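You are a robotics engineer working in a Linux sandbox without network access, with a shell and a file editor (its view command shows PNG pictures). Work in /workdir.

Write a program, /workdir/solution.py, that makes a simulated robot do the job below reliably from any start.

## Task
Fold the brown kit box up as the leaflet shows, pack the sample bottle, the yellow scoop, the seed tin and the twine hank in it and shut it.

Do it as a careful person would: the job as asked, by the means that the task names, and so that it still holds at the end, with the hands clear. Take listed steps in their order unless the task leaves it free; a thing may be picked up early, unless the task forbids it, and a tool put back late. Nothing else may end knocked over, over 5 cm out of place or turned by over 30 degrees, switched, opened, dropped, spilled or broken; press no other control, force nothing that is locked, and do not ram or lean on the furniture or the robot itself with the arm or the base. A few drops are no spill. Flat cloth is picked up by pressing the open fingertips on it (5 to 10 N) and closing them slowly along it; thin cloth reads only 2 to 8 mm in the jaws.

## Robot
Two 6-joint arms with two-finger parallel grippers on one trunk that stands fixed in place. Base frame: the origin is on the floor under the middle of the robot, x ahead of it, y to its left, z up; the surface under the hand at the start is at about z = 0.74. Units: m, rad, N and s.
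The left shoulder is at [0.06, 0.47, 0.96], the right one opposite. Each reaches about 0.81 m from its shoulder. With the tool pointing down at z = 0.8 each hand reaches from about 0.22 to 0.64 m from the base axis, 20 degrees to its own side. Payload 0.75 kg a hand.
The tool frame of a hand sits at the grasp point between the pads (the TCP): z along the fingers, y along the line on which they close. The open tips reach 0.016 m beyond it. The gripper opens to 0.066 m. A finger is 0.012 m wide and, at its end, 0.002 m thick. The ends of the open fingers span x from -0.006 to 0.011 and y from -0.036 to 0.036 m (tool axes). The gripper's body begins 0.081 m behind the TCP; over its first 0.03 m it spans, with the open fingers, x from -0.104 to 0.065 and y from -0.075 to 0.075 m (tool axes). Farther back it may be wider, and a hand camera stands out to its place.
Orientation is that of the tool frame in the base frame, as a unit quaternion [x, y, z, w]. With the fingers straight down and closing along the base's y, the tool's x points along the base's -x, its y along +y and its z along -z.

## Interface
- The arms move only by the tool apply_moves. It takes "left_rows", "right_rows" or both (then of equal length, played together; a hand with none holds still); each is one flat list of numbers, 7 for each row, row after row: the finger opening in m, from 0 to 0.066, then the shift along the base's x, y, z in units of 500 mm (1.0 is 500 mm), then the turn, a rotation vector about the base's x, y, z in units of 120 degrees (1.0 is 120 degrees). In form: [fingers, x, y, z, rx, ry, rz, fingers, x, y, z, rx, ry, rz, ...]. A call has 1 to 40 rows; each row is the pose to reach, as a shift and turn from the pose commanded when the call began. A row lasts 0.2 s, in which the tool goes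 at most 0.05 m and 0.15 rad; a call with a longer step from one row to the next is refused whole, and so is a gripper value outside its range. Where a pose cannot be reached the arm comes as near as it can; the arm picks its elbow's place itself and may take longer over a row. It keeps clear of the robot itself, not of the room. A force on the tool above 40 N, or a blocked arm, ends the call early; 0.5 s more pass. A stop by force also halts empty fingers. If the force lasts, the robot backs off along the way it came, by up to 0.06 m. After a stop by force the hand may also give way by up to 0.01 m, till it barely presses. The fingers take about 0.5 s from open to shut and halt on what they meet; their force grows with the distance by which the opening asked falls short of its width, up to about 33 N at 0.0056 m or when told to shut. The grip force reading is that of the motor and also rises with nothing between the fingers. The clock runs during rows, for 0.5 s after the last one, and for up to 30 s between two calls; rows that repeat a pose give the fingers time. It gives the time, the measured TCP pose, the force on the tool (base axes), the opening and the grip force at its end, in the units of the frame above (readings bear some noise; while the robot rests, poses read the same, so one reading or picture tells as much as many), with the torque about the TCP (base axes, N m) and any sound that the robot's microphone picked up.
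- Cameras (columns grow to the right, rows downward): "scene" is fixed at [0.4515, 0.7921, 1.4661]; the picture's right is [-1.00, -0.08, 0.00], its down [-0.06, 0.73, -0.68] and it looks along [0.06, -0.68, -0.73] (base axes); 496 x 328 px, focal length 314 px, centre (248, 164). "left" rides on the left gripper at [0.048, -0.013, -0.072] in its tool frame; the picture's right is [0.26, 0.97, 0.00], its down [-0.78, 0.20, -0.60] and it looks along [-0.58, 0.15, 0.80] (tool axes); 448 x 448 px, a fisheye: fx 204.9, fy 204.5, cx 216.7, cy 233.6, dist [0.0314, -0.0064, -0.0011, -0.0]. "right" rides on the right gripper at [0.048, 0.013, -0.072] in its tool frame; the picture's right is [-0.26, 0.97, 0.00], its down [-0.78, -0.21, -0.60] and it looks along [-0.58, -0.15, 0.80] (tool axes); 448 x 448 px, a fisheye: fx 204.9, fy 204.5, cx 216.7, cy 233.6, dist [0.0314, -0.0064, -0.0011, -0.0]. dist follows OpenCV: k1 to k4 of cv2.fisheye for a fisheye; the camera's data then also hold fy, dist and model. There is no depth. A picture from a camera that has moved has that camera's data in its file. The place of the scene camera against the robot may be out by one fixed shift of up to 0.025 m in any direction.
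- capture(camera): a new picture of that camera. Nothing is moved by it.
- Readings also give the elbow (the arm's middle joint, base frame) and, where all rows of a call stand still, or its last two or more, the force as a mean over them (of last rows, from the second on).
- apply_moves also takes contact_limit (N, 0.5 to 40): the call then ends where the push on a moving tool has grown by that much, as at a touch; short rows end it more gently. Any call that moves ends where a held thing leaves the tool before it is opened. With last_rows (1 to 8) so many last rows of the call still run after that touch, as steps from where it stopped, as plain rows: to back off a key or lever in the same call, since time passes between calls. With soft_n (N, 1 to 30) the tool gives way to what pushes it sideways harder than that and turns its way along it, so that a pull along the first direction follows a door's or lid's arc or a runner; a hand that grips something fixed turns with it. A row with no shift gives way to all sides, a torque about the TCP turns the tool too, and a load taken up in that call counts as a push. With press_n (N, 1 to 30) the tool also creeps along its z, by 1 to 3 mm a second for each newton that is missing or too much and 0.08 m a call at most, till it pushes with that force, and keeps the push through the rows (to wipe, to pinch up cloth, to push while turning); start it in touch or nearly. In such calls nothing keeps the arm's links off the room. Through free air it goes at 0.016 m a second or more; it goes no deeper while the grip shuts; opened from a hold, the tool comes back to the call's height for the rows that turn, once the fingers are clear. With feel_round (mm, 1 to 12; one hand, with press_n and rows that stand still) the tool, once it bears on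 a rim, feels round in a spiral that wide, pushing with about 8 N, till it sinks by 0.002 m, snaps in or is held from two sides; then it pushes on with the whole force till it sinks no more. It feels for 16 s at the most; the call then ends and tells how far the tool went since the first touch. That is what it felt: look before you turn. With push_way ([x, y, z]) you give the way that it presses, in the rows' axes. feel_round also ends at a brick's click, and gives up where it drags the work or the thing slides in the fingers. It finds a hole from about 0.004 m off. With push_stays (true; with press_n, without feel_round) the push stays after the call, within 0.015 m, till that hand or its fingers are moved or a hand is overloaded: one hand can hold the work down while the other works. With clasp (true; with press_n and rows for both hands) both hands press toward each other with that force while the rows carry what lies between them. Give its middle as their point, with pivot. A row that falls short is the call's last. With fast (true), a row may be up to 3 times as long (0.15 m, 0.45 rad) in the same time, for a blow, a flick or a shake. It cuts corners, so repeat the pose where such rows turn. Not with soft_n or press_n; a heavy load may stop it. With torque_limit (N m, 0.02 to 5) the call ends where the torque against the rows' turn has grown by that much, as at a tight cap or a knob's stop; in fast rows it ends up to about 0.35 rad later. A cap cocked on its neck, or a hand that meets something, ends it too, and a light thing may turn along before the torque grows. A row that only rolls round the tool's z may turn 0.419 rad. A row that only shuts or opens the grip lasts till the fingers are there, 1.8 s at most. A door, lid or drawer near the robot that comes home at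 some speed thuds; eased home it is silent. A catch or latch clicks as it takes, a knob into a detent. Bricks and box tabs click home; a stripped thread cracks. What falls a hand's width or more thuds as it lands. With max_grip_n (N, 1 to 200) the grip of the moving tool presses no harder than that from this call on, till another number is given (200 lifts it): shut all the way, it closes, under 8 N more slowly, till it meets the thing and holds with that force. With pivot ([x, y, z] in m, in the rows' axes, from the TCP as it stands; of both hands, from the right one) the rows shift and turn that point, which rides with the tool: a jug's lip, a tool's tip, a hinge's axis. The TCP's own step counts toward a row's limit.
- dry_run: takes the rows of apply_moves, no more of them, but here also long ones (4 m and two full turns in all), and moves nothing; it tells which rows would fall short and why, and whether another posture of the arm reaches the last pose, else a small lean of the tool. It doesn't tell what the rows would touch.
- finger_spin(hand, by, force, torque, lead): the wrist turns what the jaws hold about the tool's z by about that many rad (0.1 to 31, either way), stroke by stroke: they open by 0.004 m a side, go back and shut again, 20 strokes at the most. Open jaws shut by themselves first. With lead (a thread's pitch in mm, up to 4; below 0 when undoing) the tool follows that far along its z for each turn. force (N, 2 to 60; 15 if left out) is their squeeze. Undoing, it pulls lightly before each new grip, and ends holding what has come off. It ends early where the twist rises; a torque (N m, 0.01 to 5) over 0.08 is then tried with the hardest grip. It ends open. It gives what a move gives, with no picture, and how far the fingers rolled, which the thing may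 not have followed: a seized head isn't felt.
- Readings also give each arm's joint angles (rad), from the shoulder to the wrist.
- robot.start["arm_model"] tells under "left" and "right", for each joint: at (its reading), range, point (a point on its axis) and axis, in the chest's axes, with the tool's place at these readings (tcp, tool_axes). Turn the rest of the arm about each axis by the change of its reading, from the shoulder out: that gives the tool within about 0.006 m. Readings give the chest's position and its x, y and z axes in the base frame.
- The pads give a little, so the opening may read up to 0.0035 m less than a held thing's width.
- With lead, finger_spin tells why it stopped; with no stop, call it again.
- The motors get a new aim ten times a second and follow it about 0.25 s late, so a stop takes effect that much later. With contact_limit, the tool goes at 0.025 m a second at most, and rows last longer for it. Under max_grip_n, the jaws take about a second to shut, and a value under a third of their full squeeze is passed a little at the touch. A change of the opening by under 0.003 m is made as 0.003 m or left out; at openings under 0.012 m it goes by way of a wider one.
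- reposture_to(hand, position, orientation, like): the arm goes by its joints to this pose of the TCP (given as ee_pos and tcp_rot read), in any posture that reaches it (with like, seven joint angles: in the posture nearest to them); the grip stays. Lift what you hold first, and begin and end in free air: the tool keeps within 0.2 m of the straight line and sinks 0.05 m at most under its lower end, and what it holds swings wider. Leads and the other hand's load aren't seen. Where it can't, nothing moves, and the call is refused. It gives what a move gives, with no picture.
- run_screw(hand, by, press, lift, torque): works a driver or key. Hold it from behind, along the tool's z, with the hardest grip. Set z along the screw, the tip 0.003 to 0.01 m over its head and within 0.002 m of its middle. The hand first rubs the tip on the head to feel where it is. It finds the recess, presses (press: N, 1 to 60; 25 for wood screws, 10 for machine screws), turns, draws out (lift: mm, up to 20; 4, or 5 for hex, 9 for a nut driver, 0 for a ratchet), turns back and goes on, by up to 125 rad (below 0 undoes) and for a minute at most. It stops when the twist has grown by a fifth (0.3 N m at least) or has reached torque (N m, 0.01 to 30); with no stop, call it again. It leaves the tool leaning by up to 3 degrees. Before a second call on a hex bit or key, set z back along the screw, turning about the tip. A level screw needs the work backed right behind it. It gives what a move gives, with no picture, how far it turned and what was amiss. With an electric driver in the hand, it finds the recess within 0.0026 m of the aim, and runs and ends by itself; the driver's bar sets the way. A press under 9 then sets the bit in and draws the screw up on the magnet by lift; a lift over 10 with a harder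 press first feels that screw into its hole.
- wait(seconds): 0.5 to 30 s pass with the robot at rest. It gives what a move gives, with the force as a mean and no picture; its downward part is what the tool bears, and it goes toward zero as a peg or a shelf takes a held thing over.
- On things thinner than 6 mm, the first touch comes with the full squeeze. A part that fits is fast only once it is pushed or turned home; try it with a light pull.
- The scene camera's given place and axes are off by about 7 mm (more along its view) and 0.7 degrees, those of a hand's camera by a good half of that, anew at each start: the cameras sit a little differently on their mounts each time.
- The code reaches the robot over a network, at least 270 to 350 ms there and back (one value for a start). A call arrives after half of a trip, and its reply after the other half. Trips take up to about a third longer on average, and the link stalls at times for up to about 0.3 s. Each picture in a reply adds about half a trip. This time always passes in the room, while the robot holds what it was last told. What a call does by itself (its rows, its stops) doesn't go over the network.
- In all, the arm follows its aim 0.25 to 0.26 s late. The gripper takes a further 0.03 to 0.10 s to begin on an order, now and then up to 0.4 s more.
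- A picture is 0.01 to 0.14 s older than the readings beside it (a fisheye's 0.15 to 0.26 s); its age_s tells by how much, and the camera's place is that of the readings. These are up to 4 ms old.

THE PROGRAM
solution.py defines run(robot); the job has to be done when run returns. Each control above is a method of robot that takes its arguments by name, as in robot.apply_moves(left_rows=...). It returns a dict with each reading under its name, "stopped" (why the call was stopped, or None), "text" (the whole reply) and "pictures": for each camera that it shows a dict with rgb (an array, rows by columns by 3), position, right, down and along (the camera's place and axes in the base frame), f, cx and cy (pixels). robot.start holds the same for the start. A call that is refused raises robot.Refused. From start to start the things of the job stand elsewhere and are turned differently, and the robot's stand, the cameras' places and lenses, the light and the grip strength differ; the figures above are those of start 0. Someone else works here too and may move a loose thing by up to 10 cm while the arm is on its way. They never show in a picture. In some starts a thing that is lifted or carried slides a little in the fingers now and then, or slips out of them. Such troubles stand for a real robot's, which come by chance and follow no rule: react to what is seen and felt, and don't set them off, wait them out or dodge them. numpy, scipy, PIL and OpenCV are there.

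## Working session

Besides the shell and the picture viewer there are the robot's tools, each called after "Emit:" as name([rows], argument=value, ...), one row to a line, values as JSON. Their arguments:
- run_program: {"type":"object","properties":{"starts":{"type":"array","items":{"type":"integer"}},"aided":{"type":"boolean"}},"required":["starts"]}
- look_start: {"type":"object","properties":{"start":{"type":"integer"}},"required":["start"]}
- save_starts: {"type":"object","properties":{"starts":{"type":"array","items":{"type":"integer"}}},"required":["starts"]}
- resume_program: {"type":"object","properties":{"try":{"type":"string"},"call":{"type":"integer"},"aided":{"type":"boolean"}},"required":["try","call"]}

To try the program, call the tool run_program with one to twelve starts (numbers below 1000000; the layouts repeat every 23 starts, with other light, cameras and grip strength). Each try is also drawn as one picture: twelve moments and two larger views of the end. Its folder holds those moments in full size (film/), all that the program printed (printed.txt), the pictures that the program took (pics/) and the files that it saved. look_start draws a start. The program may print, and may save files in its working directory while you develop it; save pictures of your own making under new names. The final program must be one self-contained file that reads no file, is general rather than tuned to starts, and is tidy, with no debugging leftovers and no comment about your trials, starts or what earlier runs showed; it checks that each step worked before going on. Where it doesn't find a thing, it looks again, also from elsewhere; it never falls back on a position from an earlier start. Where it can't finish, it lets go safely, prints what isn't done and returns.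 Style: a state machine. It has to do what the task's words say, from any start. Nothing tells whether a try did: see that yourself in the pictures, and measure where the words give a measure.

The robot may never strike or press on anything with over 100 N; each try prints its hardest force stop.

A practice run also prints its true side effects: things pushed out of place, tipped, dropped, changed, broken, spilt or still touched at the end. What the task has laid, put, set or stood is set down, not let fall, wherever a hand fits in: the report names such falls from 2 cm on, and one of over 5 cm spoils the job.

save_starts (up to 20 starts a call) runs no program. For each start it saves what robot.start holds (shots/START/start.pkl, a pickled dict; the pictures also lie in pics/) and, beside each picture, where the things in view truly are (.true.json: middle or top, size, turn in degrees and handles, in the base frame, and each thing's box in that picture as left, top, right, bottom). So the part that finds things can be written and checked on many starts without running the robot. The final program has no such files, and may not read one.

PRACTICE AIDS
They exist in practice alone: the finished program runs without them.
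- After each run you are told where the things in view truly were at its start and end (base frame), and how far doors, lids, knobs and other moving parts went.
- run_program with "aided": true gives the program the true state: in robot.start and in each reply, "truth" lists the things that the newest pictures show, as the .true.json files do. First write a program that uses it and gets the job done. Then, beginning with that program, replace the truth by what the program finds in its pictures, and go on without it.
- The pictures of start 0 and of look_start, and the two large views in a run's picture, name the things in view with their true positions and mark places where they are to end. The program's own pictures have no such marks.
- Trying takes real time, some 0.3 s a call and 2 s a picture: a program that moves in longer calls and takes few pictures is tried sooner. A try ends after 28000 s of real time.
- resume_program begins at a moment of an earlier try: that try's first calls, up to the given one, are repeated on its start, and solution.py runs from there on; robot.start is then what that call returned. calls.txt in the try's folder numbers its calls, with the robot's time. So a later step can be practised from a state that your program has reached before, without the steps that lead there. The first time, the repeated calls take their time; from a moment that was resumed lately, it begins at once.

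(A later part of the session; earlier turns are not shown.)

```bash
cd /workdir && ls dev runs | head -80 && wc -l dev/*.py
```

```text
dev:
e1.py
e2.py
e3.py
e4.py
e5.py
e6.py
e7.py
fing.py
lib0.py
lib1.py
lib2.py
vis0.py

runs:
003_start0
004_start15
005_start15
006_start6
007_start1
007_start6
008_start6
009_start6
010_start6
011_start0
012_start16
013_start1
013_start16
013_start2
013_start8
014_start0
015_start0
016_start0
017_start0
018_start0
019_start0
020_start0
021_start0
   11 dev/e1.py
   20 dev/e2.py
   22 dev/e3.py
   27 dev/e4.py
   18 dev/e5.py
   18 dev/e6.py
   26 dev/e7.py
   38 dev/fing.py
   87 dev/lib0.py
  170 dev/lib1.py
  262 dev/lib2.py
   14 dev/vis0.py
  713 total
```

```bash
cd /workdir && cat dev/lib2.py
```

```text
import math, pickle
import numpy as np
import cv2
from scipy.spatial.transform import Rotation as Rot
from scipy.optimize import least_squares
from scipy.ndimage import map_coordinates,gaussian_filter
np.set_printoptions(precision=4,suppress=True,linewidth=200)
rad=math.radians
def Rx(a): c,s=math.cos(a),math.sin(a);return np.array([[1,0,0],[0,c,-s],[0,s,c]])
def Ry(a): c,s=math.cos(a),math.sin(a);return np.array([[c,0,s],[0,1,0],[-s,0,c]])
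def Rz(a): c,s=math.cos(a),math.sin(a);return np.array([[c,-s,0],[s,c,0],[0,0,1]])
def rv(R): return Rot.from_matrix(R).as_rotvec()
def mat(v): return Rot.from_rotvec(v).as_matrix()
DOWN=np.diag([-1.,1.,-1.])
SH={'left':np.array([0.06,0.47,0.96]),'right':np.array([0.06,-0.47,0.96])}
SG={'left':-1,'right':1}
LO=np.array([-3.054,-1.815,0.035,-3.054,-1.832,-3.054]);HI=np.array([3.054,1.2217,3.106,3.054,2.199,3.054])
def fk(h,q):
    s=SG[h];R1=Rz(s*q[0]);R2=R1@Ry(q[1]);R3=R2@Ry(q[2]);R=R3@Rz(s*q[3])@Ry(q[4])@Rz(s*q[5])
    e=SH[h]+R2@[0.0596,0,0.3];w=e+R3@[0,0,0.3]
    return w+R@[0,0,0.1997],R
def ik(h,p,R,near=None):
    s=SG[h];w=np.asarray(p)-0.1997*R[:,2]-SH[h]
    a1=math.atan2(w[1],w[0]);r=math.hypot(w[0],w[1]);D=math.hypot(r,w[2]);L1=0.30586
    c=(L1*L1+D*D-0.09)/(2*L1*D)
    if abs(c)>1: return None
    u=math.atan2(r,w[2])-math.acos(c);psi=math.atan2(r-L1*math.sin(u),w[2]-L1*math.cos(u))
    M=(Rz(a1)@Ry(psi)).T@R
    q5=math.acos(max(-1,min(1,M[2,2])));a4=math.atan2(M[1,2],M[0,2]);a6=math.atan2(M[2,1],-M[2,0])
    q=np.array([s*a1,u-0.1961,psi-u+0.1961,s*a4,q5,s*a6])
    if near is not None:
        best=None
        for c in (q,q*[1,1,1,1,-1,1]+[0,0,0,math.pi,0,math.pi]):
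            c=near+(c-near+math.pi)%(2*math.pi)-math.pi
            if best is None or abs(c-near).sum()<abs(best-near).sum(): best=c
        q=best
    return q
KJ=np.array([88,121,240,48,82,10.])
def jac(h,q):
    p,R=fk(h,q);J=np.zeros((6,6))
    for i in range(6):
        e=np.zeros(6);e[i]=1e-5;p1,R1=fk(h,q+e);J[:3,i]=(p1-p)/1e-5;J[3:,i]=rv(R1@R.T)/1e-5
    return J
LOGF=open('out.txt','w') if __name__!='__main__' else None
def log(*a):
    print(*a,file=LOGF,flush=True)
class Stop(Exception): pass
class Arm:
    def __init__(s,h):
        s.h=h;s.mid=np.array([0,0.022,0.006,0,0,0.]);s.d=np.array([0.0026,0.019,0.0067,0.0027,0.0034,0.0029]);s.w=np.zeros(6);s.s=np.zeros(6)
        s.dp=np.zeros(3);s.D=np.eye(3);s.g=0.066
class Bot:
    def __init__(s,robot,state=None):
        s.r=robot;s.last=robot.start;s.log=[];s.calls=[];s.T={};s.A={h:Arm(h) for h in SH}
        for h,a in s.A.items():
            a.cmd=s.meas(h);a.q=s.qm(h);a.pose=s.meas(h);a.g=s.last[h+'_gripper_width']
        s.upd(robot.start)
    def upd(s,r):
        for t in r.get('truth',[]) or []: s.T[t['name'].replace('brown kit box ','')]=t
    def qm(s,h):
        q=np.array(s.last[h+'_joint angles'])[[0,1,3,4,5,6]]
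        return ik(h,s.last[h+'_ee_pos'],fk(h,q)[1],q)
    def meas(s,h):
        return np.array(s.last[h+'_ee_pos']),fk(h,np.array(s.last[h+'_joint angles'])[[0,1,3,4,5,6]])[1]
    def true(s,h):
        a=s.A[h];p,R=s.meas(h);return p+a.dp,a.D@R
    def repost(s,h,p,R):
        a=s.A[h];q=ik(h,p-a.dp,a.D.T@R);c=fk(h,q-a.mid)
        s.last=s.r.reposture_to(hand=h,position=[float(x) for x in c[0]],orientation=[float(x) for x in Rot.from_matrix(c[1]).as_quat()],like=[float(x) for x in np.insert(q,2,0)])
        a.cmd=c;a.q=q;a.pose=(np.array(p,float),R);a.s[:]=0
    def expand(s,h,wps,v,w):
        a=s.A[h];p,R=a.pose;g=a.g;out=[];W=a.w
        for wp in wps:
            p1=p if wp[0] is None else np.asarray(wp[0],float);R1=R if wp[1] is None else wp[1];g1=g if len(wp)<3 or wp[2] is None else wp[2]
            d=rv(R1@R.T);n=max(1,math.ceil(np.linalg.norm(p1-p)/v-1e-6),math.ceil(np.linalg.norm(d)/w-1e-6),wp[3] if len(wp)>3 else 1)
            W1=wp[4] if len(wp)>4 else W if wp[0] is None else np.zeros(6)
            for i in range(1,n+1): out.append((p+(p1-p)*i/n,mat(d*i/n)@R,g+(g1-g)*i/n,W+(W1-W)*i/n))
            p,R,g,W=p1,R1,g1,W1
        return out
    def move(s,v=0.024,w=0.11,opts={},adapt=False,**hs):
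        seq={h:s.expand(h,x,v,w) for h,x in hs.items()};n=max(len(x) for x in seq.values());aims={}
        for h,x in seq.items():
            x+=[x[-1]]*(n-len(x));a=s.A[h];aims[h]=[]
            for p,R,g,W in x:
                q=ik(h,p-a.dp,a.D.T@R,a.q)
                if q is None or (q-a.mid>HI).any() or (q-a.mid<LO).any(): raise RuntimeError(f'unreachable {h} {p} {q}')
                a.s=np.clip(a.s+(q-a.q)/0.001,-1,1);a.q=q
                aims[h].append(fk(h,q-a.mid+a.d*a.s+jac(h,q).T@W/KJ)+(g,))
            a.pose=x[-1][:2];a.g=x[-1][2];a.w=x[-1][3]
        i=0;rows={h:[] for h in seq};prev={h:s.A[h].cmd for h in seq}
        for k in range(n):
            m=max(max(np.linalg.norm(aims[h][k][0]-prev[h][0])/0.048,np.linalg.norm(rv(aims[h][k][1]@prev[h][1].T))/0.145) for h in seq);m=max(1,math.ceil(m))
            for h in seq:
                p,R,g=aims[h][k];p0,R0=prev[h][:2];d=rv(R@R0.T)
                rows[h]+=[(p0+(p-p0)*j/m,mat(d*j/m)@R0,g) for j in range(1,m+1)];prev[h]=aims[h][k]
        n=len(next(iter(rows.values())))
        while i<n:
            k=min(n,i+40)
            for h,x in rows.items():
                for j in range(i,k):
                    if np.linalg.norm(rv(x[j][1]@s.A[h].cmd[1].T))>2.6: k=j;break
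            arg={}
            for h,x in rows.items():
                p0,R0=s.A[h].cmd;r=[]
                for p,R,g in x[i:k]: r+=[min(0.066,max(0.,float(g)))]+list(map(float,(p-p0)/0.5))+list(map(float,rv(R@R0.T)/rad(120)))
                arg[h+'_rows']=r
            s.last=s.r.apply_moves(**arg,**opts)
            for h,x in rows.items(): s.A[h].cmd=x[k-1][:2]
            for l in s.last['text'].split('\n'):
                if not l.startswith(('clock','left_','right_','chest','left joints','right joints','stops so')): log('  !',l[:95])
            if s.last['stopped']:
                pass
                for h in seq: a=s.A[h];a.cmd=s.meas(h);a.pose=s.true(h);a.q=s.qm(h);a.s[:]=0;a.w=np.zeros(6)
                return False
            i=k
        for h in seq:
            a=s.A[h];e=s.qm(h)-a.q
            s.calls.append(dict(h=h,q=a.q.copy(),e=e,s=a.s.copy(),aim=a.q-a.mid+a.d*a.s,adapt=adapt,F=s.last.get(h+'_mean force')))
            if adapt: a.mid+=0.6*e
        return True
    def goto(s,h,p,R,g=None,n=1,W=None,tol=0.0015,**k):
        s.move(adapt=True,**{h:[(p,R,g),(None,None,None,2)]},**k)
        for i in range(2):
            if np.linalg.norm(s.true(h)[0]-s.A[h].pose[0])<tol: break
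            e=s.qm(h)-s.A[h].q;s.A[h].s=np.where(abs(e)>0.002,-np.sign(e),s.A[h].s)
            s.move(adapt=True,**{h:[(None,None,None,2)]})
    def cap(s,c,tag=''):
        r=s.r.capture(camera=c);s.upd(r);pic=r['pictures'][c]
        s.log.append(dict(cam=c,tag=tag,pic=pic,truth=r.get('truth'),last={k:v for k,v in s.last.items() if k not in('pictures','truth','text')}))
        return pic
    def save(s): pickle.dump(s.log,open('log.pkl','wb'));pickle.dump(s.calls,open('calls.pkl','wb'))
    def st(s,h,tag=''):
        p,R=s.true(h);c,C=s.A[h].pose
        log(tag,h[0],'z',p[2].round(4),'err',((p-c)*1000).round(1),np.degrees(rv(R@C.T)).round(1),'F',np.array(s.last.get(h+'_mean force',s.last[h+'_contact_force'])).round(0),'g',s.last[h+'_gripper_width'],s.last[h+'_grasp_force'])
    def angles(s):
        b=s.T['brown kit box']
        log('   box',b['centre'],b['yaw'],b['tilt'],{''.join(x[0] for x in n.split()):t['now'] for n,t in s.T.items() if 'now' in t and abs(t['now'])>0.5})
    def frame(s):
        b=s.T['brown kit box'];return np.array([b['centre'][0],b['centre'][1],0.74]),Rz(rad(b['yaw']))
def project(pic,P,pose=None):
    C=np.array([pic['right'],pic['down'],pic['along']]);o=pic['position']
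    if pose is not None: o,C=pose[0],pose[1].T
    X=(np.asarray(P)-o)@C.T
    if 'dist' in pic:
        r=np.hypot(X[...,0],X[...,1]);th=np.arctan2(r,X[...,2]);k=pic['dist'];t2=th*th
        s=th*(1+t2*(k[0]+t2*(k[1]+t2*(k[2]+t2*k[3]))))/np.maximum(r,1e-9)
        return np.stack([pic['f']*X[...,0]*s+pic['cx'],pic['fy']*X[...,1]*s+pic['cy']],-1)
    return np.stack([pic['f']*X[...,0]/X[...,2]+pic['cx'],pic['f']*X[...,1]/X[...,2]+pic['cy']],-1)
def flatfit(pic,c,Rb):
    half=[(0,-156),(39,-156),(42,-158.5),(70,-158.5),(73,-156),(96.5,-156),(98.5,-117),None,(104.5,-117),(133,-117),(143,-98),(143,-63.3),None,(145,-63.3),(145,63.3),None,(143,63.3),(143,95),(133,112),(104.5,112),None,(103,116),(115,128),(130,155),(130,214),(96.6,226.5),None,(90,232.5),(79.5,267.5),(0,267.5),None,(37.3,-57),(74,-57),(74,-61.7),(37.3,-61.7),(37.3,-57)]
    P=[];N=[]
    for a,b in zip(half,half[1:]):
        if not(a and b): continue
        a=np.array(a,float);b=np.array(b,float);l=np.linalg.norm(b-a);d=(b-a)/l;n=np.array([d[1],-d[0]])
        for t in np.arange(2.5,l-2,4):
            for s in (1,-1): P.append(np.r_[(a+d*t)*[s,1],3]/1000);N.append(np.r_[n*[s,1],0])
    P=np.array(P)@Rb.T+c;N=np.array(N)@Rb.T
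    im=pic['rgb'].astype(float);I=im.sum(2);ch=gaussian_filter((im[...,0]-im[...,2])/255,0.6)
    big=cv2.dilate(cv2.morphologyEx((I<=200).astype(np.uint8),cv2.MORPH_OPEN,np.ones((7,7))),np.ones((7,7)))
    o0=pic['position'];C0=np.array([pic['right'],pic['down'],pic['along']]).T
    pose=lambda x:(o0+x[:3],mat(x[3:])@C0)
    x=np.zeros(6)
    for rng in (20,14,8,5,3,3):
        u=project(pic,P,pose(x));n=project(pic,P+N*0.0005,pose(x))-u
        t=project(pic,P+np.cross(N,[0,0,1])*0.0005,pose(x))-u;m=np.c_[t[:,1],-t[:,0]];m/=np.linalg.norm(m,axis=1)[:,None];n=m*np.sign((m*n).sum(1))[:,None]
        s=np.arange(-rng,rng+.01,0.5);q=u[:,None]+n[:,None]*s[None,:,None]
        v=map_coordinates(ch,[q[...,1],q[...,0]],order=1);bad=map_coordinates(big,[q[...,1],q[...,0]],order=0,cval=1).max(1)
        g=-np.gradient(v,axis=1);k=g[:,1:-1].argmax(1)+1;i=np.arange(len(k));gm=g[i,k]
        dd=0.5*(g[i,k-1]-g[i,k+1])/np.minimum(g[i,k-1]-2*gm+g[i,k+1],-1e-9)
        ok=(bad==0)&(gm>0.015);tg=u+n*(s[k]+0.5*np.clip(dd,-1,1))[:,None]
        f=lambda x:np.r_[((project(pic,P[ok],pose(x))-tg[ok])*n[ok]).sum(1),x[:3]/0.02,x[3:]/0.1]
        r=least_squares(f,x,loss='cauchy',f_scale=max(rng/6,0.7));x=r.x
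    return pose(x),ok.sum(),np.median(abs(r.fun))
FINGER=np.array([[[1.4,-59.8,16],[9.8,-33,16],[-0.4,-33,16],[-36.4,-46.1,16]],[[1.7,68.9,16],[9.8,33,16],[-0.4,33,16],[-32.1,53.8,16]]])/1000
def mountfit(B,h,pic):
    p,R=B.meas(h);o=R.T@(pic['position']-p);C=R.T@np.array([pic['right'],pic['down'],pic['along']]).T
    P=[];N=[];F=[];sg=np.array([1,-SG[h],1]);half=B.last[h+'_gripper_width']/2
    for f in (0,1):
        m=FINGER[f]*sg;m[:,1]-=np.sign(m[1,1])*(0.033-half);cen=m.mean(0)
        for a,b,ts in ((m[1],m[0],np.arange(1.5,12,1)),(m[1],m[2],np.arange(2,8.5,0.6)),(m[2],m[3],np.arange(2,14,1.2))):
            d=(b-a)/np.linalg.norm(b-a);n=np.array([d[1],-d[0],0]);n*=np.sign(n@(a-cen))
            for t in ts: P.append(a+d*t/1000);N.append(n);F.append(d)
    P=np.array(P);N=np.array(N);F=np.array(F);S=pic['rgb'].astype(float).sum(2);I=gaussian_filter(np.log(S+30),0.6);S=gaussian_filter(S,0.5)
    pr=lambda X,d:project(pic,X,(o+d,C));u=pr(P,0);t=pr(P+F*5e-4,0)-u;n=np.c_[t[:,1],-t[:,0]];n/=np.linalg.norm(n,axis=1)[:,None];n*=np.sign((n*(pr(P+N*5e-4,0)-u)).sum(1))[:,None]
    g=lambda I,q:map_coordinates(I,[q[...,1],q[...,0]],order=1)
    a=np.arange(-9,9.1,1.0)/1000;ds=np.stack(np.meshgrid(a,a,a*1.6),-1).reshape(-1,3)@C.T;u=project(pic,P-ds[:,None],(o,C))
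    sc=np.clip(g(I,u+2.5*n)-g(I,u-2.5*n),-.5,.7).mean(1)+np.clip(g(I,u+n)-g(I,u-n),-.5,.7).mean(1);d=ds[sc.argmax()]
    for i in range(3):
        s=np.arange(-3,3.01,.25);u=pr(P,d);w=np.maximum(np.gradient(g(S,u[:,None]+n[:,None]*s[:,None]),axis=1),0)**2+1e-9;E=u+n*((w*s).sum(1)/w.sum(1))[:,None]
        r=least_squares(lambda x:((pr(P,x/1000)-E)*n).sum(1),d*1000,loss='cauchy',f_scale=0.5);d=r.x/1000
    B.A[h].mount=d;log('mount',h,(d*1000).round(1),sc.max().round(2),np.median(abs(r.fun)).round(2))
def calib(B,h,pic=None):
    pic=pic or B.cap(h);c,Rb=B.frame();a=B.A[h];p,R=B.meas(h)
    if not hasattr(a,'mount'): mountfit(B,h,pic)
    C0=np.array([pic['right'],pic['down'],pic['along']]);q=dict(pic);arm=pic['position']-p+R@a.mount
    q['position']=p+a.dp+a.D@arm;q['right'],q['down'],q['along']=C0@a.D.T
    (o,C),n,e=flatfit(q,c,Rb)
    D=C@C0;U,_,V=np.linalg.svd(D);D=U@V
    a.D=D;a.dp=o-D@arm-p;a.pose=B.true(h);a.q=B.qm(h)
    log('calib',h,n,round(e,2),(a.dp*1000).round(1),np.degrees(rv(D)).round(1))
class Crease:
    def __init__(s,c,Rb,at,out,cam):
        s.o=c+Rb@np.array([at[0],at[1],0])/1000;s.ex=Rb@np.array([out[0],out[1],0.]);s.xt=Rb@np.array([cam[0],cam[1],0.])
    def pose(s,x,z,tilt,g,gc=None,side=-1,N=0,n=1,T=0):
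        t=rad(tilt);Z=s.ex*math.sin(t)-np.array([0,0,math.cos(t)]);u=s.ex*math.cos(t)+np.array([0,0,math.sin(t)])
        R=np.array([s.xt,np.cross(Z,s.xt),Z]).T
        arm=(side*u*g/2+16*Z+4.7*s.xt)/1000;F=np.array([0,0,-N])-T*s.ex
        return s.o+(s.ex*x+np.array([0,0,z]))/1000-arm,R,(g if gc is None else gc)/1000,n,np.r_[F,np.cross(arm,F)]
    def tips(s,B,h):
        p,R=B.true(h);g=B.last[h+'_gripper_width'];out=[]
        for k in (1,-1):
            t=p+R@[0.0047,k*g/2,0.016]-s.o;out.append([round(float(t@s.ex*1000),1),round(float(t[2]*1000),1)])
        return sorted(out)
def rep(B,h,K,tag):
    B.cap(h,str(tag));b=B.T['brown kit box']
    log(tag,'tips',K.tips(B,h),'F',np.array(B.last.get(h+'_mean force',B.last[h+'_contact_force'])).round(0),'g',round(B.last[h+'_gripper_width']*1000,1),B.last[h+'_grasp_force'],'box',[int(x*1000) for x in b['centre']],int(b['yaw']),b['tilt'],{''.join(x[0] for x in n.split()):t['now'] for n,t in B.T.items() if 'now' in t and abs(t['now'])>0.9})
HOLD=(None,None,None,2)
def run(robot):
    B=Bot(robot)
    try: job(B)
    except Exception:
        import traceback;log(traceback.format_exc()[-600:])
    B.save()
def camtips(B,h,K,tag):
    pic=B.cap(h,str(tag));a=B.A[h];old=(a.D,a.dp,a.pose,a.q);t0=K.tips(B,h)
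    c,Rb=K.frame;p,R=B.meas(h);C0=np.array([pic['right'],pic['down'],pic['along']]);q=dict(pic);arm=pic['position']-p+R@a.mount
    q['position']=p+a.dp+a.D@arm;q['right'],q['down'],q['along']=C0@a.D.T
    (o,C),n,e=flatfit(q,c,Rb);U,_,V=np.linalg.svd(C@C0);a.D=U@V;a.dp=o-a.D@arm-p
    log(tag,'read',t0,'cam',K.tips(B,h),n,'F',np.array(B.last.get(h+'_mean force')).round(0),'g',round(B.last[h+'_gripper_width']*1000,1),round(a.g*1000,1),B.last[h+'_grasp_force'],{''.join(x[0] for x in n.split()):t['now'] for n,t in B.T.items() if 'now' in t and abs(t['now'])>0.9})
    a.D,a.dp,a.pose,a.q=old
def bite(L,d,th,e):
    x=L*math.cos(rad(th))+d;y=L*math.sin(rad(th))-1.5;r=math.hypot(x,y)
    return math.degrees(math.atan2(y,x)-math.asin(e/r)),math.sqrt(r*r-e*e)-e*0.14
def grip(B,h): return B.last[h+'_gripper_width']*1000,B.last[h+'_grasp_force']
def prise(B,h,K,L,N=15,cal=True,top=19,sq=15):
    d=min(62-L,21);g=d+L+4;t=-3.8
    B.goto(h,*K.pose(-d+1,22,t,g))
    if cal: calib(B,h)
    B.goto(h,*K.pose(-d+1,8,t,g));x=L+5
    B.move(v=0.006,**{h:[K.pose(x,0,t,g,side=1),K.pose(x,0,t,g,side=1,N=6,n=2),K.pose(L-3,0,t,g,side=1,N=6,T=3,n=4),HOLD]});tp=K.tips(B,h);log('  slid',tp)
    K.o=K.o+K.ex*min(0,tp[1][0]-L)/1000+[0,0,(tp[1][1]+0.3)/1000];d=g-L;t=-2.7
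    for i in range(5):
        g-=3.2
        B.move(**{h:[K.pose(-d,3,t,d+L,g+3.2,N=N,n=3),K.pose(-d,3,t,d+L,g,N=N),HOLD]});w,f=grip(B,h)
        log('  pinch',K.tips(B,h),round(w,1),round(g,1),f,np.round(B.last[h+'_mean force']));d=min(d,w-L+1)
        if f>sq: break
        if f<4+3*i: t+=0.5
    B.move(w=0.025,**{h:[K.pose(-d,3,*bite(L,d,top,0),g,N=N),HOLD]});rep(B,h,K,'prise')
    return d
def hoist(B,h,K,L,d,th0,top,N=13,sq=4.5):
    e=max(L*math.sin(rad(th0))+0.5,1);d=min(d,61-L*math.cos(rad(th0)));t,gc=bite(L,d,th0,e);g=min(66,gc+6)
    B.move(**{h:[K.pose(-d,3,t,g,N=N,n=3),HOLD]});g=gc+0.5
    for i in range(4):
        g-=3.2;B.move(**{h:[K.pose(-d,3,t,gc,g,N=N),HOLD]});w,f=grip(B,h);log('  bite',K.tips(B,h),round(w,1),round(g,1),f)
        if f>10 or th0>20: break
    d+=min(0,w-gc+1);way=[]
    for th in np.arange(th0+3,top+3,4):
        t,gc=bite(L,d,th,e)
        if g>gc-sq: g-=3.2;d-=0.5
        way.append(K.pose(-d,3,t,gc,g,N=N))
    for i in range(0,len(way),4): B.move(w=0.035,**{h:way[i:i+4]+[HOLD]});rep(B,h,K,'hoist')
    return d,t,g
```

View /workdir/start0/pics/000_scene.png

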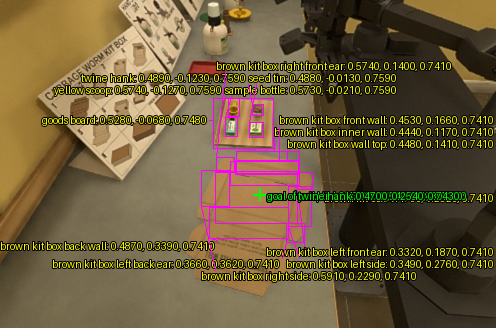

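```bash
cd /workdir && cat dev/e5.py && cat mk.sh last.sh sheet.py tl.py && python3 tl.py 2>/dev/null | head -40; ls v; ls runs/021_start0 runs/021_start0/film
```

```text
def job(B):
    B.cap('scene');c,Rb=B.frame();h='left'
    B.repost('right',np.array([0.35,-0.25,0.95]),DOWN);B.repost(h,np.array([0.40,0.25,0.93]),DOWN)
    R0=Rb@Rz(rad(-90))@DOWN
    B.goto(h,c+[0,0,0.07],R0);calib(B,h)
    for sg in (1,-1):
        c,Rb=B.frame();K=Crease(c,Rb,(sg*101.5,15),(sg,0),(0,1));L=43.5;name=('right' if sg>0 else 'left')+' side'
        d=prise(B,h,K,L,cal=sg<0);t=10;g=60
        for top in (50,70,0):
            B.move(left=[K.pose(-d,3,t,min(66,g+12),N=5,n=3),K.pose(-d,5,-1,66),HOLD]);rep(B,h,K,'free');th0=B.T[name]['now'];z=K.o[2]
            c,Rb=B.frame();K=Crease(c,Rb,(sg*101.5,15),(sg,0),(0,1));K.o[2]=z
            if th0<3: break
            if top: d,t,g=hoist(B,h,K,L,17,th0,top,N=13 if th0<20 else 9,sq=4.5 if th0<20 else 2.5)
        if B.T[name]['now']>30:
          for t,g in ((10,25),(15,10),(25,0),(35,0),(45,0)):
            B.move(w=0.08,left=[K.pose(-min(d,g/2+3),4,t,max(g,3),g,N=3,n=6),HOLD]);rep(B,h,K,(t,g))
            B.move(left=[K.pose(-14,6,t,45,n=3),K.pose(-25,6,0,60),HOLD]);rep(B,h,K,'free')
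        B.move(left=[K.pose(-25,70,0,60)])
cat "$@" > /workdir/solution.py
d=$(ls -dt /workdir/runs/*/ | head -1); cat $d/out.txt | cut -c1-${1:-200} | sed 's/\], \[/|/; s/tips //; s/\[\[/[/; s/\]\]/]/; s/\. / /g'; date +%T
import sys,glob,pickle,cv2,numpy as np,os
d=sys.argv[1] if os.path.isdir(sys.argv[1]) else sorted(glob.glob('runs/*'),key=os.path.getmtime)[-1]
L=pickle.load(open(d+'/log.pkl','rb'));sel=eval(sys.argv[2]) if len(sys.argv)>2 else range(len(L));W=int(sys.argv[3]) if len(sys.argv)>3 else 4;S=int(sys.argv[4]) if len(sys.argv)>4 else 400
ims=[]
for j in sel:
    if j>=len(L): break
    l=L[j];im=l['pic']['rgb'][...,::-1]
    im=im[::-1,::-1] if l['cam']!='scene' else im[:,84:412]
    im=cv2.resize(im,(S,S),interpolation=cv2.INTER_AREA if S<448 else cv2.INTER_CUBIC);cv2.putText(im,f"{j} {l['tag']}",(3,15),0,0.5,(0,255,0),1);ims.append(im)
while len(ims)%W: ims.append(ims[0]*0)
cv2.imwrite('v/a.png',np.vstack([np.hstack(ims[i:i+W]) for i in range(0,len(ims),W)]));print(d,len(L))
import json,glob,pickle
for i in range(23):
    T={}
    for f in glob.glob(f'shots/{i}/pics/*.true.json'):
        for t in json.load(open(f))['things']: T[t['name']]=t
    d=pickle.load(open(f'shots/{i}/start.pkl','rb'))
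    b=T['brown kit box']; g=T.get('goods board',{'centre':[0,0],'yaw':None})
    fw=T.get('brown kit box front wall',{'centre':[0,0]})
    print(i,'box',b['centre'],b['size'],b['yaw'],'fw',fw['centre'][:2],'board',g['centre'][:2],g['yaw'],'cam',d['pictures']['scene']['position'],d['pictures']['scene']['f'])
    if i==0 or 1: print('     ',[(n[:6],T[n]['centre'][:2],T[n]['yaw']) for n in ['sample bottle','yellow scoop','seed tin','twine hank'] if n in T], len(T))
al=set()
for f in glob.glob('shots/*/pics/*.true.json'):
    for t in json.load(open(f))['things']: al.add(t['name'])
print(al)
0 box [0.47, 0.252, 0.741] [0.203, 0.133, 0.003] -11.0 fw [0.453, 0.166] board [0.528, -0.068] -90.0 cam [0.4515 0.7921 1.4661] 313.8
      [('sample', [0.573, -0.021], -90.0), ('yellow', [0.574, -0.127], -90.0), ('seed t', [0.488, -0.013], -90.0), ('twine ', [0.489, -0.123], -90.0)] 16
1 box [0.434, 0.327, 0.741] [0.203, 0.133, 0.003] 26.0 fw [0.473, 0.248] board [0.442, -0.103] -125.0 cam [0.1587 0.8548 1.4788] 321.2
      [('sample', [0.506, -0.09], -125.0), ('yellow', [0.445, -0.178], -125.0), ('seed t', [0.441, -0.035], -125.0), ('twine ', [0.378, -0.125], -125.0)] 16
2 box [0.433, 0.102, 0.741] [0.203, 0.133, 0.003] 13.0 fw [0.453, 0.016] board [0.482, -0.242] -177.0 cam [0.1896 0.4954 1.5921] 307.9
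      [('sample', [0.531, -0.285], -177.0), ('yellow', [0.424, -0.291], -177.0), ('seed t', [0.534, -0.199], -177.0), ('twine ', [0.425, -0.206], -177.0)] 16
3 box [0.421, 0.289, 0.741] [0.203, 0.133, 0.003] -76.0 fw [0.335, 0.267] board [0, 0] None cam [ 0.1961 -0.5116  1.8651] 450.6
      [('sample', [0.431, -0.017], 16.0), ('yellow', [0.534, 0.012], 16.0), ('seed t', [0.446, -0.101], 16.0), ('twine ', [0.552, -0.071], 16.0)] 16
4 box [0.412, 0.322, 0.741] [0.203, 0.133, 0.003] -33.0 fw [0.364, 0.248] board [0.424, -0.048] 13.0 cam [-0.1209  1.4464  1.8813] 450.6
      [('sample', [0.368, -0.015], 13.0), ('yellow', [0.472, 0.009], 13.0), ('seed t', [0.379, -0.1], 13.0), ('twine ', [0.486, -0.075], 13.0)] 16
5 box [0.387, 0.262, 0.741] [0.203, 0.133, 0.003] -141.0 fw [0.331, 0.33] board [0.48, -0.152] -7.0 cam [0.0305 1.0845 1.5149] 450.6
      [('sample', [0.439, -0.102], -7.0), ('yellow', [0.545, -0.114], -7.0), ('seed t', [0.421, -0.185], -7.0), ('twine ', [0.53, -0.198], -7.0)] 16
6 box [0.433, 0.147, 0.741] [0.203, 0.133, 0.003] 20.0 fw [0.462, 0.063] board [0.473, -0.235] 86.0 cam [0.2317 0.6051 1.5646] 311.6
      [('sample', [0.425, -0.279], 86.0), ('yellow', [0.432, -0.173], 86.0), ('seed t', [0.51, -0.293], 86.0), ('twine ', [0.517, -0.183], 86.0)] 16
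7 box [0.306, 0.214, 0.741] [0.203, 0.133, 0.003] 30.0 fw [0.351, 0.138] board [0.429, -0.209] -177.0 cam [-0.1673 -1.0152  2.05  ] 450.6
      [('sample', [0.478, -0.252], -177.0), ('yellow', [0.371, -0.257], -177.0), ('seed t', [0.482, -0.166], -177.0), ('twine ', [0.372, -0.172], -177.0)] 16
8 box [0.485, 0.174, 0.741] [0.203, 0.133, 0.003] -22.0 fw [0.452, 0.092] board [0.498, -0.241] -115.0 cam [0.4046 0.7953 1.3361] 321.5
      [('sample', [0.558, -0.217], -115.0), ('yellow', [0.514, -0.314], -115.0), ('seed t', [0.484, -0.174], -115.0), ('twine ', [0.438, -0.274], -115.0)] 16
9 box [0.445, 0.305, 0.741] [0.203, 0.133, 0.003] -176.0 fw [0.439, 0.393] board [0.342, -0.134] -109.0 cam [0.1023 0.7949 1.3726] 415.9
      [('sample', [0.399, -0.105], -109.0), ('yellow', [0.364, -0.206], -109.0), ('seed t', [0.322, -0.069], -109.0), ('twine ', [0.286, -0.173], -109.0)] 16
10 box [0.365, 0.327, 0.741] [0.203, 0.133, 0.003] 30.0 fw [0, 0] board [0.403, 0.033] -1.0 cam [0.2677 1.2577 1.6523] 450.6
      [('sample', [0.358, 0.079], -1.0), ('yellow', [0.464, 0.076], -1.0), ('seed t', [0.347, -0.006], -1.0), ('twine ', [0.457, -0.008], -1.0)] 16
11 box [0.338, 0.261, 0.741] [0.203, 0.133, 0.003] -27.0 fw [0.298, 0.183] board [0, 0] None cam [ 0.3526 -0.6284  1.3637] 440.0
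      [('sample', [0.522, -0.063], -167.0), ('yellow', [0.418, -0.087], -167.0), ('seed t', [0.511, 0.021], -167.0), ('twine ', [0.404, -0.003], -167.0)] 16
12 box [0.392, 0.114, 0.741] [0.203, 0.133, 0.003] -32.0 fw [0.345, 0.039] board [0.385, -0.218] 111.0 cam [ 0.2947 -0.735   1.8916] 450.6
      [('sample', [0.359, -0.277], 111.0), ('yellow', [0.321, -0.177], 111.0), ('seed t', [0.442, -0.255], 111.0), ('twine ', [0.403, -0.152], 111.0)] 16
13 box [0.407, 0.313, 0.741] [0.203, 0.133, 0.003] 143.0 fw [0, 0] board [0.527, -0.023] -5.0 cam [0.1128 0.7459 1.3666] 355.8
      [('sample', [0.485, 0.026], -5.0), ('yellow', [0.591, 0.017], -5.0), ('seed t', [0.469, -0.058], -5.0), ('twine ', [0.578, -0.067], -5.0)] 16
14 box [0.325, 0.322, 0.741] [0.203, 0.133, 0.003] -42.0 fw [0.266, 0.257] board [0.399, -0.064] -4.0 cam [-0.031  -0.2356  1.5907] 422.9
      [('sample', [0.356, -0.016], -4.0), ('yellow', [0.463, -0.023], -4.0), ('seed t', [0.342, -0.1], -4.0), ('twine ', [0.451, -0.108], -4.0)] 16
15 box [0.287, 0.187, 0.741] [0.203, 0.133, 0.003] -33.0 fw [0.239, 0.113] board [0.384, -0.355] 176.0 cam [-0.0866 -0.6669  1.945 ] 450.6
      [('sample', [0.427, -0.404], 176.0), ('yellow', [0.321, -0.396], 176.0), ('seed t', [0.442, -0.32], 176.0), ('twine ', [0.333, -0.311], 176.0)] 16
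16 box [0.385, 0.281, 0.741] [0.203, 0.133, 0.003] 21.0 fw [0.416, 0.198] board [0.389, -0.201] -8.0 cam [ 0.4832 -0.6685  1.4155] 450.6
      [('sample', [0.349, -0.15], -8.0), ('yellow', [0.454, -0.164], -8.0), ('seed t', [0.329, -0.233], -8.0), ('twine ', [0.437, -0.248], -8.0)] 16
17 box [0.467, 0.322, 0.741] [0.203, 0.133, 0.003] 29.0 fw [0.51, 0.245] board [0, 0] None cam [0.1271 0.848  1.4531] 298.9
      [('sample', [0.611, -0.046], -109.0), ('yellow', [0.576, -0.147], -109.0), ('seed t', [0.534, -0.011], -109.0), ('twine ', [0.498, -0.115], -109.0)] 16
18 box [0.497, 0.222, 0.741] [0.203, 0.133, 0.003] -29.0 fw [0.454, 0.145] board [0.553, -0.272] 114.0 cam [0.4175 0.6278 1.59  ] 299.4
      [('sample', [0.531, -0.333], 114.0), ('yellow', [0.488, -0.236], 114.0), ('seed t', [0.612, -0.306], 114.0), ('twine ', [0.567, -0.205], 114.0)] 16
19 box [0.451, 0.169, 0.741] [0.203, 0.133, 0.003] -36.0 fw [0.399, 0.098] board [0.552, -0.226] 27.0 cam [0.2054 0.5502 1.5226] 306.3
      [('sample', [0.491, -0.206], 27.0), ('yellow', [0.586, -0.159], 27.0), ('seed t', [0.521, -0.286], 27.0), ('twine ', [0.62, -0.237], 27.0)] 16
a.png
b.png
blank.png
c.png
poses.pkl
runs/021_start0:
calls.pkl
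calls.txt
film
film.png
log.pkl
out.txt
pics
printed.txt
solution.py

runs/021_start0/film:
00_0s.png
01_8s.png
02_14s.png
03_29s.png
04_40s.png
05_53s.png
06_59s.png
07_71s.png
08_84s.png
09_97s.png
10_105s.png
11_116s.png
```

```bash
cd /workdir && cut -c1-170 runs/014_start0/out.txt | head -50; sed -n '/^def job/,$p' runs/014_start0/solution.py; cut -c1-100 runs/014_start0/calls.txt | tail -22
```

```text
mount left [-1.   1.1 -3. ] 1.36 0.26
calib left 142 0.16 [1.5 1.4 1.3] [-1.   2.4  3.1]
calib left 87 0.12 [0.6 2.2 1.4] [-1.4  2.1  2.8]
down tips [[-16.7, 3.2], [49.2, 0.3]] F [-4.  2. 23.] g 66.0 0.1 box [0.47, 0.252, 0.741] -11.0 0 {}
pinch tips [[-13.4, 3.5], [44.2, 1.0]] F [19. -8. 10.] g 57.6 5.4 box [0.471, 0.252, 0.741] -11.0 0 {}
10 tips [[-13.7, 4.5], [43.3, 9.7]] F [19. -8. 10.] g 57.2 4.2 box [0.471, 0.252, 0.741] -11.0 0 {'rs': 10.7}
25 tips [[-13.9, 5.7], [37.5, 20.4]] F [14. -7. 11.] g 53.4 0.0 box [0.471, 0.252, 0.741] -11.0 0 {'rs': 2.5}
40 tips [[-14.7, 6.8], [31.1, 30.6]] F [ 9. -8. 10.] g 51.6 0.0 box [0.471, 0.252, 0.741] -11.0 0 {'rs': 2.5}
55 tips [[-16.1, 5.7], [21.3, 35.5]] F [ 2. -6.  7.] g 47.8 0.0 box [0.474, 0.253, 0.741] -11.0 0 {'rs': 2.5}
free tips [[-12.8, 3.9], [52.8, 4.5]] F [-13.   7.  11.] g 65.6 0.1 box [0.472, 0.254, 0.741] -11.0 0 {'rs': 2.5}
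down tips [[-15.2, 4.1], [49.5, 1.6]] F [-8.  6. 29.] g 64.8 1.1 box [0.47, 0.255, 0.741] -11.0 0 {'rs': 2.5}
pinch tips [[-13.4, 4.1], [45.8, 2.0]] F [-17.  10.  32.] g 59.2 13.4 box [0.468, 0.255, 0.741] -11.0 0 {'rs': 2.5}
10 tips [[-13.9, 3.4], [44.7, 8.7]] F [-13.  10.  27.] g 58.8 12.1 box [0.469, 0.255, 0.741] -11.0 0 {'ls': 10.6, 'rs': 2.5}
25 tips [[-14.1, 2.6], [41.2, 18.8]] F [-13.  11.  26.] g 57.6 7.6 box [0.469, 0.255, 0.741] -11.0 0 {'ls': 26.4, 'rs': 2.5}
40 tips [[-11.9, 1.7], [35.4, 27.0]] F [-15.  12.  26.] g 53.6 6.4 box [0.469, 0.255, 0.741] -11.0 0 {'ls': 41.2, 'rs': 2.5}
55 tips [[-9.8, 1.1], [28.0, 33.2]] F [-17.  12.  26.] g 49.6 4.1 box [0.469, 0.254, 0.741] -11.0 0 {'ls': 55.6, 'rs': 2.5}
  ! stopped in row 2 (left hand): the force on the tool passed its limit at 44 N (the readings are from after the stop); the commanded pose is now the measured one
STOP stopped in row 2 (left hand): the force on the tool passed its limit at 44 N (the readings are from after the stop); the commanded pose is now the measured one
Traceback (most recent call last):
  File "solution.py", line 220, in run
    try: job(B)
         ~~~^^^
  File "solution.py", line 241, in job
    B.move(left=[K.pose(-d,3,35,66,N=5,n=3),K.pose(-d,3,0,66,N=5),HOLD]);rep(B,h,K,'free')
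    ~~~~~~^^^^^^^^^^^^^^^^^^^^^^^^^^^^^^^^^^^^^^^^^^^^^^^^^^^^^^^^^^^^^^
  File "solution.py", line 114, in move
    raise Stop()
<run_path>.Stop

def job(B):
    B.cap('scene');c,Rb=B.frame();h='left'
    B.repost('right',np.array([0.35,-0.25,0.95]),DOWN);B.repost(h,np.array([0.40,0.25,0.93]),DOWN)
    R0=Rb@Rz(rad(-90))@DOWN
    B.goto(h,c+[0,0,0.07],R0);calib(B,h)
    for sg,sq,N in ((1,4,10),(-1,4,10)):
        c,Rb=B.frame();K=Crease(c,Rb,(sg*101.5,0),(sg,0),(0,1));d=16;L=43.5;name=('right' if sg>0 else 'left')+' side'
        B.goto(h,*K.pose(-d,22,-2.3,66))
        if sg==1: calib(B,h)
        B.goto(h,*K.pose(-d,7,-2.3,66))
        B.move(v=0.004,left=[K.pose(-d,3,-2.3,66),K.pose(-d,3,-2.3,66,N=N,n=2),HOLD]);rep(B,h,K,'down')
        B.move(left=[K.pose(-d,3,-2.5,d+L,d+L-sq,N=N,n=4),HOLD]);rep(B,h,K,'pinch')
        def arc(th,e=0,sq=sq):
            x=L*math.cos(rad(th))+d;y=L*math.sin(rad(th))-2.5;r=math.hypot(x,y);g=math.sqrt(r*r-e*e)-e*0.14
            return K.pose(-d,3,math.degrees(math.atan2(y,x)-math.asin(e/r)),g,g-sq,N=N)
        for th in (10,25,40,55):
            B.move(w=0.05,left=[arc(t) for t in (th-10,th-5,th)]+[HOLD]);rep(B,h,K,th)
        B.move(left=[K.pose(-d,3,35,66,N=5,n=3),K.pose(-d,3,0,66,N=5),HOLD]);rep(B,h,K,'free')
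        th0=B.T[name]['now'];e=L*math.sin(rad(th0))-2
        if th0>5:
            for th in (th0+5,45,65,80):
                B.move(w=0.06,left=[arc(t,e,sq=1) for t in (th-5,th)]+[HOLD]);rep(B,h,K,round(th))
            B.move(left=[K.pose(-d,3,35,66,N=5,n=3),K.pose(-d,3,0,66,N=5),HOLD]);rep(B,h,K,'free')
        if B.T[name]['now']>35:
          for t,g in ((20,25),(30,15),(40,10),(50,8)):
            B.move(w=0.08,left=[K.pose(-d,3,t,g,N=6,n=6),HOLD]);rep(B,h,K,(t,g))
            B.move(left=[K.pose(-d,3,0,60,N=5,n=3),HOLD]);rep(B,h,K,'free')
        B.move(left=[K.pose(-d,70,0,60)])
25 37.5 s apply_moves
26 37.8 s capture
27 39.5 s apply_moves
28 42.7 s apply_moves
29 43.9 s apply_moves
30 45.1 s apply_moves
31 46.5 s apply_moves
32 47.7 s apply_moves
33 48.9 s apply_moves
34 50.7 s apply_moves
35 51.1 s capture
36 53.3 s apply_moves
37 53.6 s capture
38 55.9 s apply_moves
39 56.2 s capture
40 58.8 s apply_moves
41 59.1 s capture
42 61.6 s apply_moves
43 61.9 s capture
44 65.0 s apply_moves
45 65.3 s capture
46 66.5 s apply_moves
```

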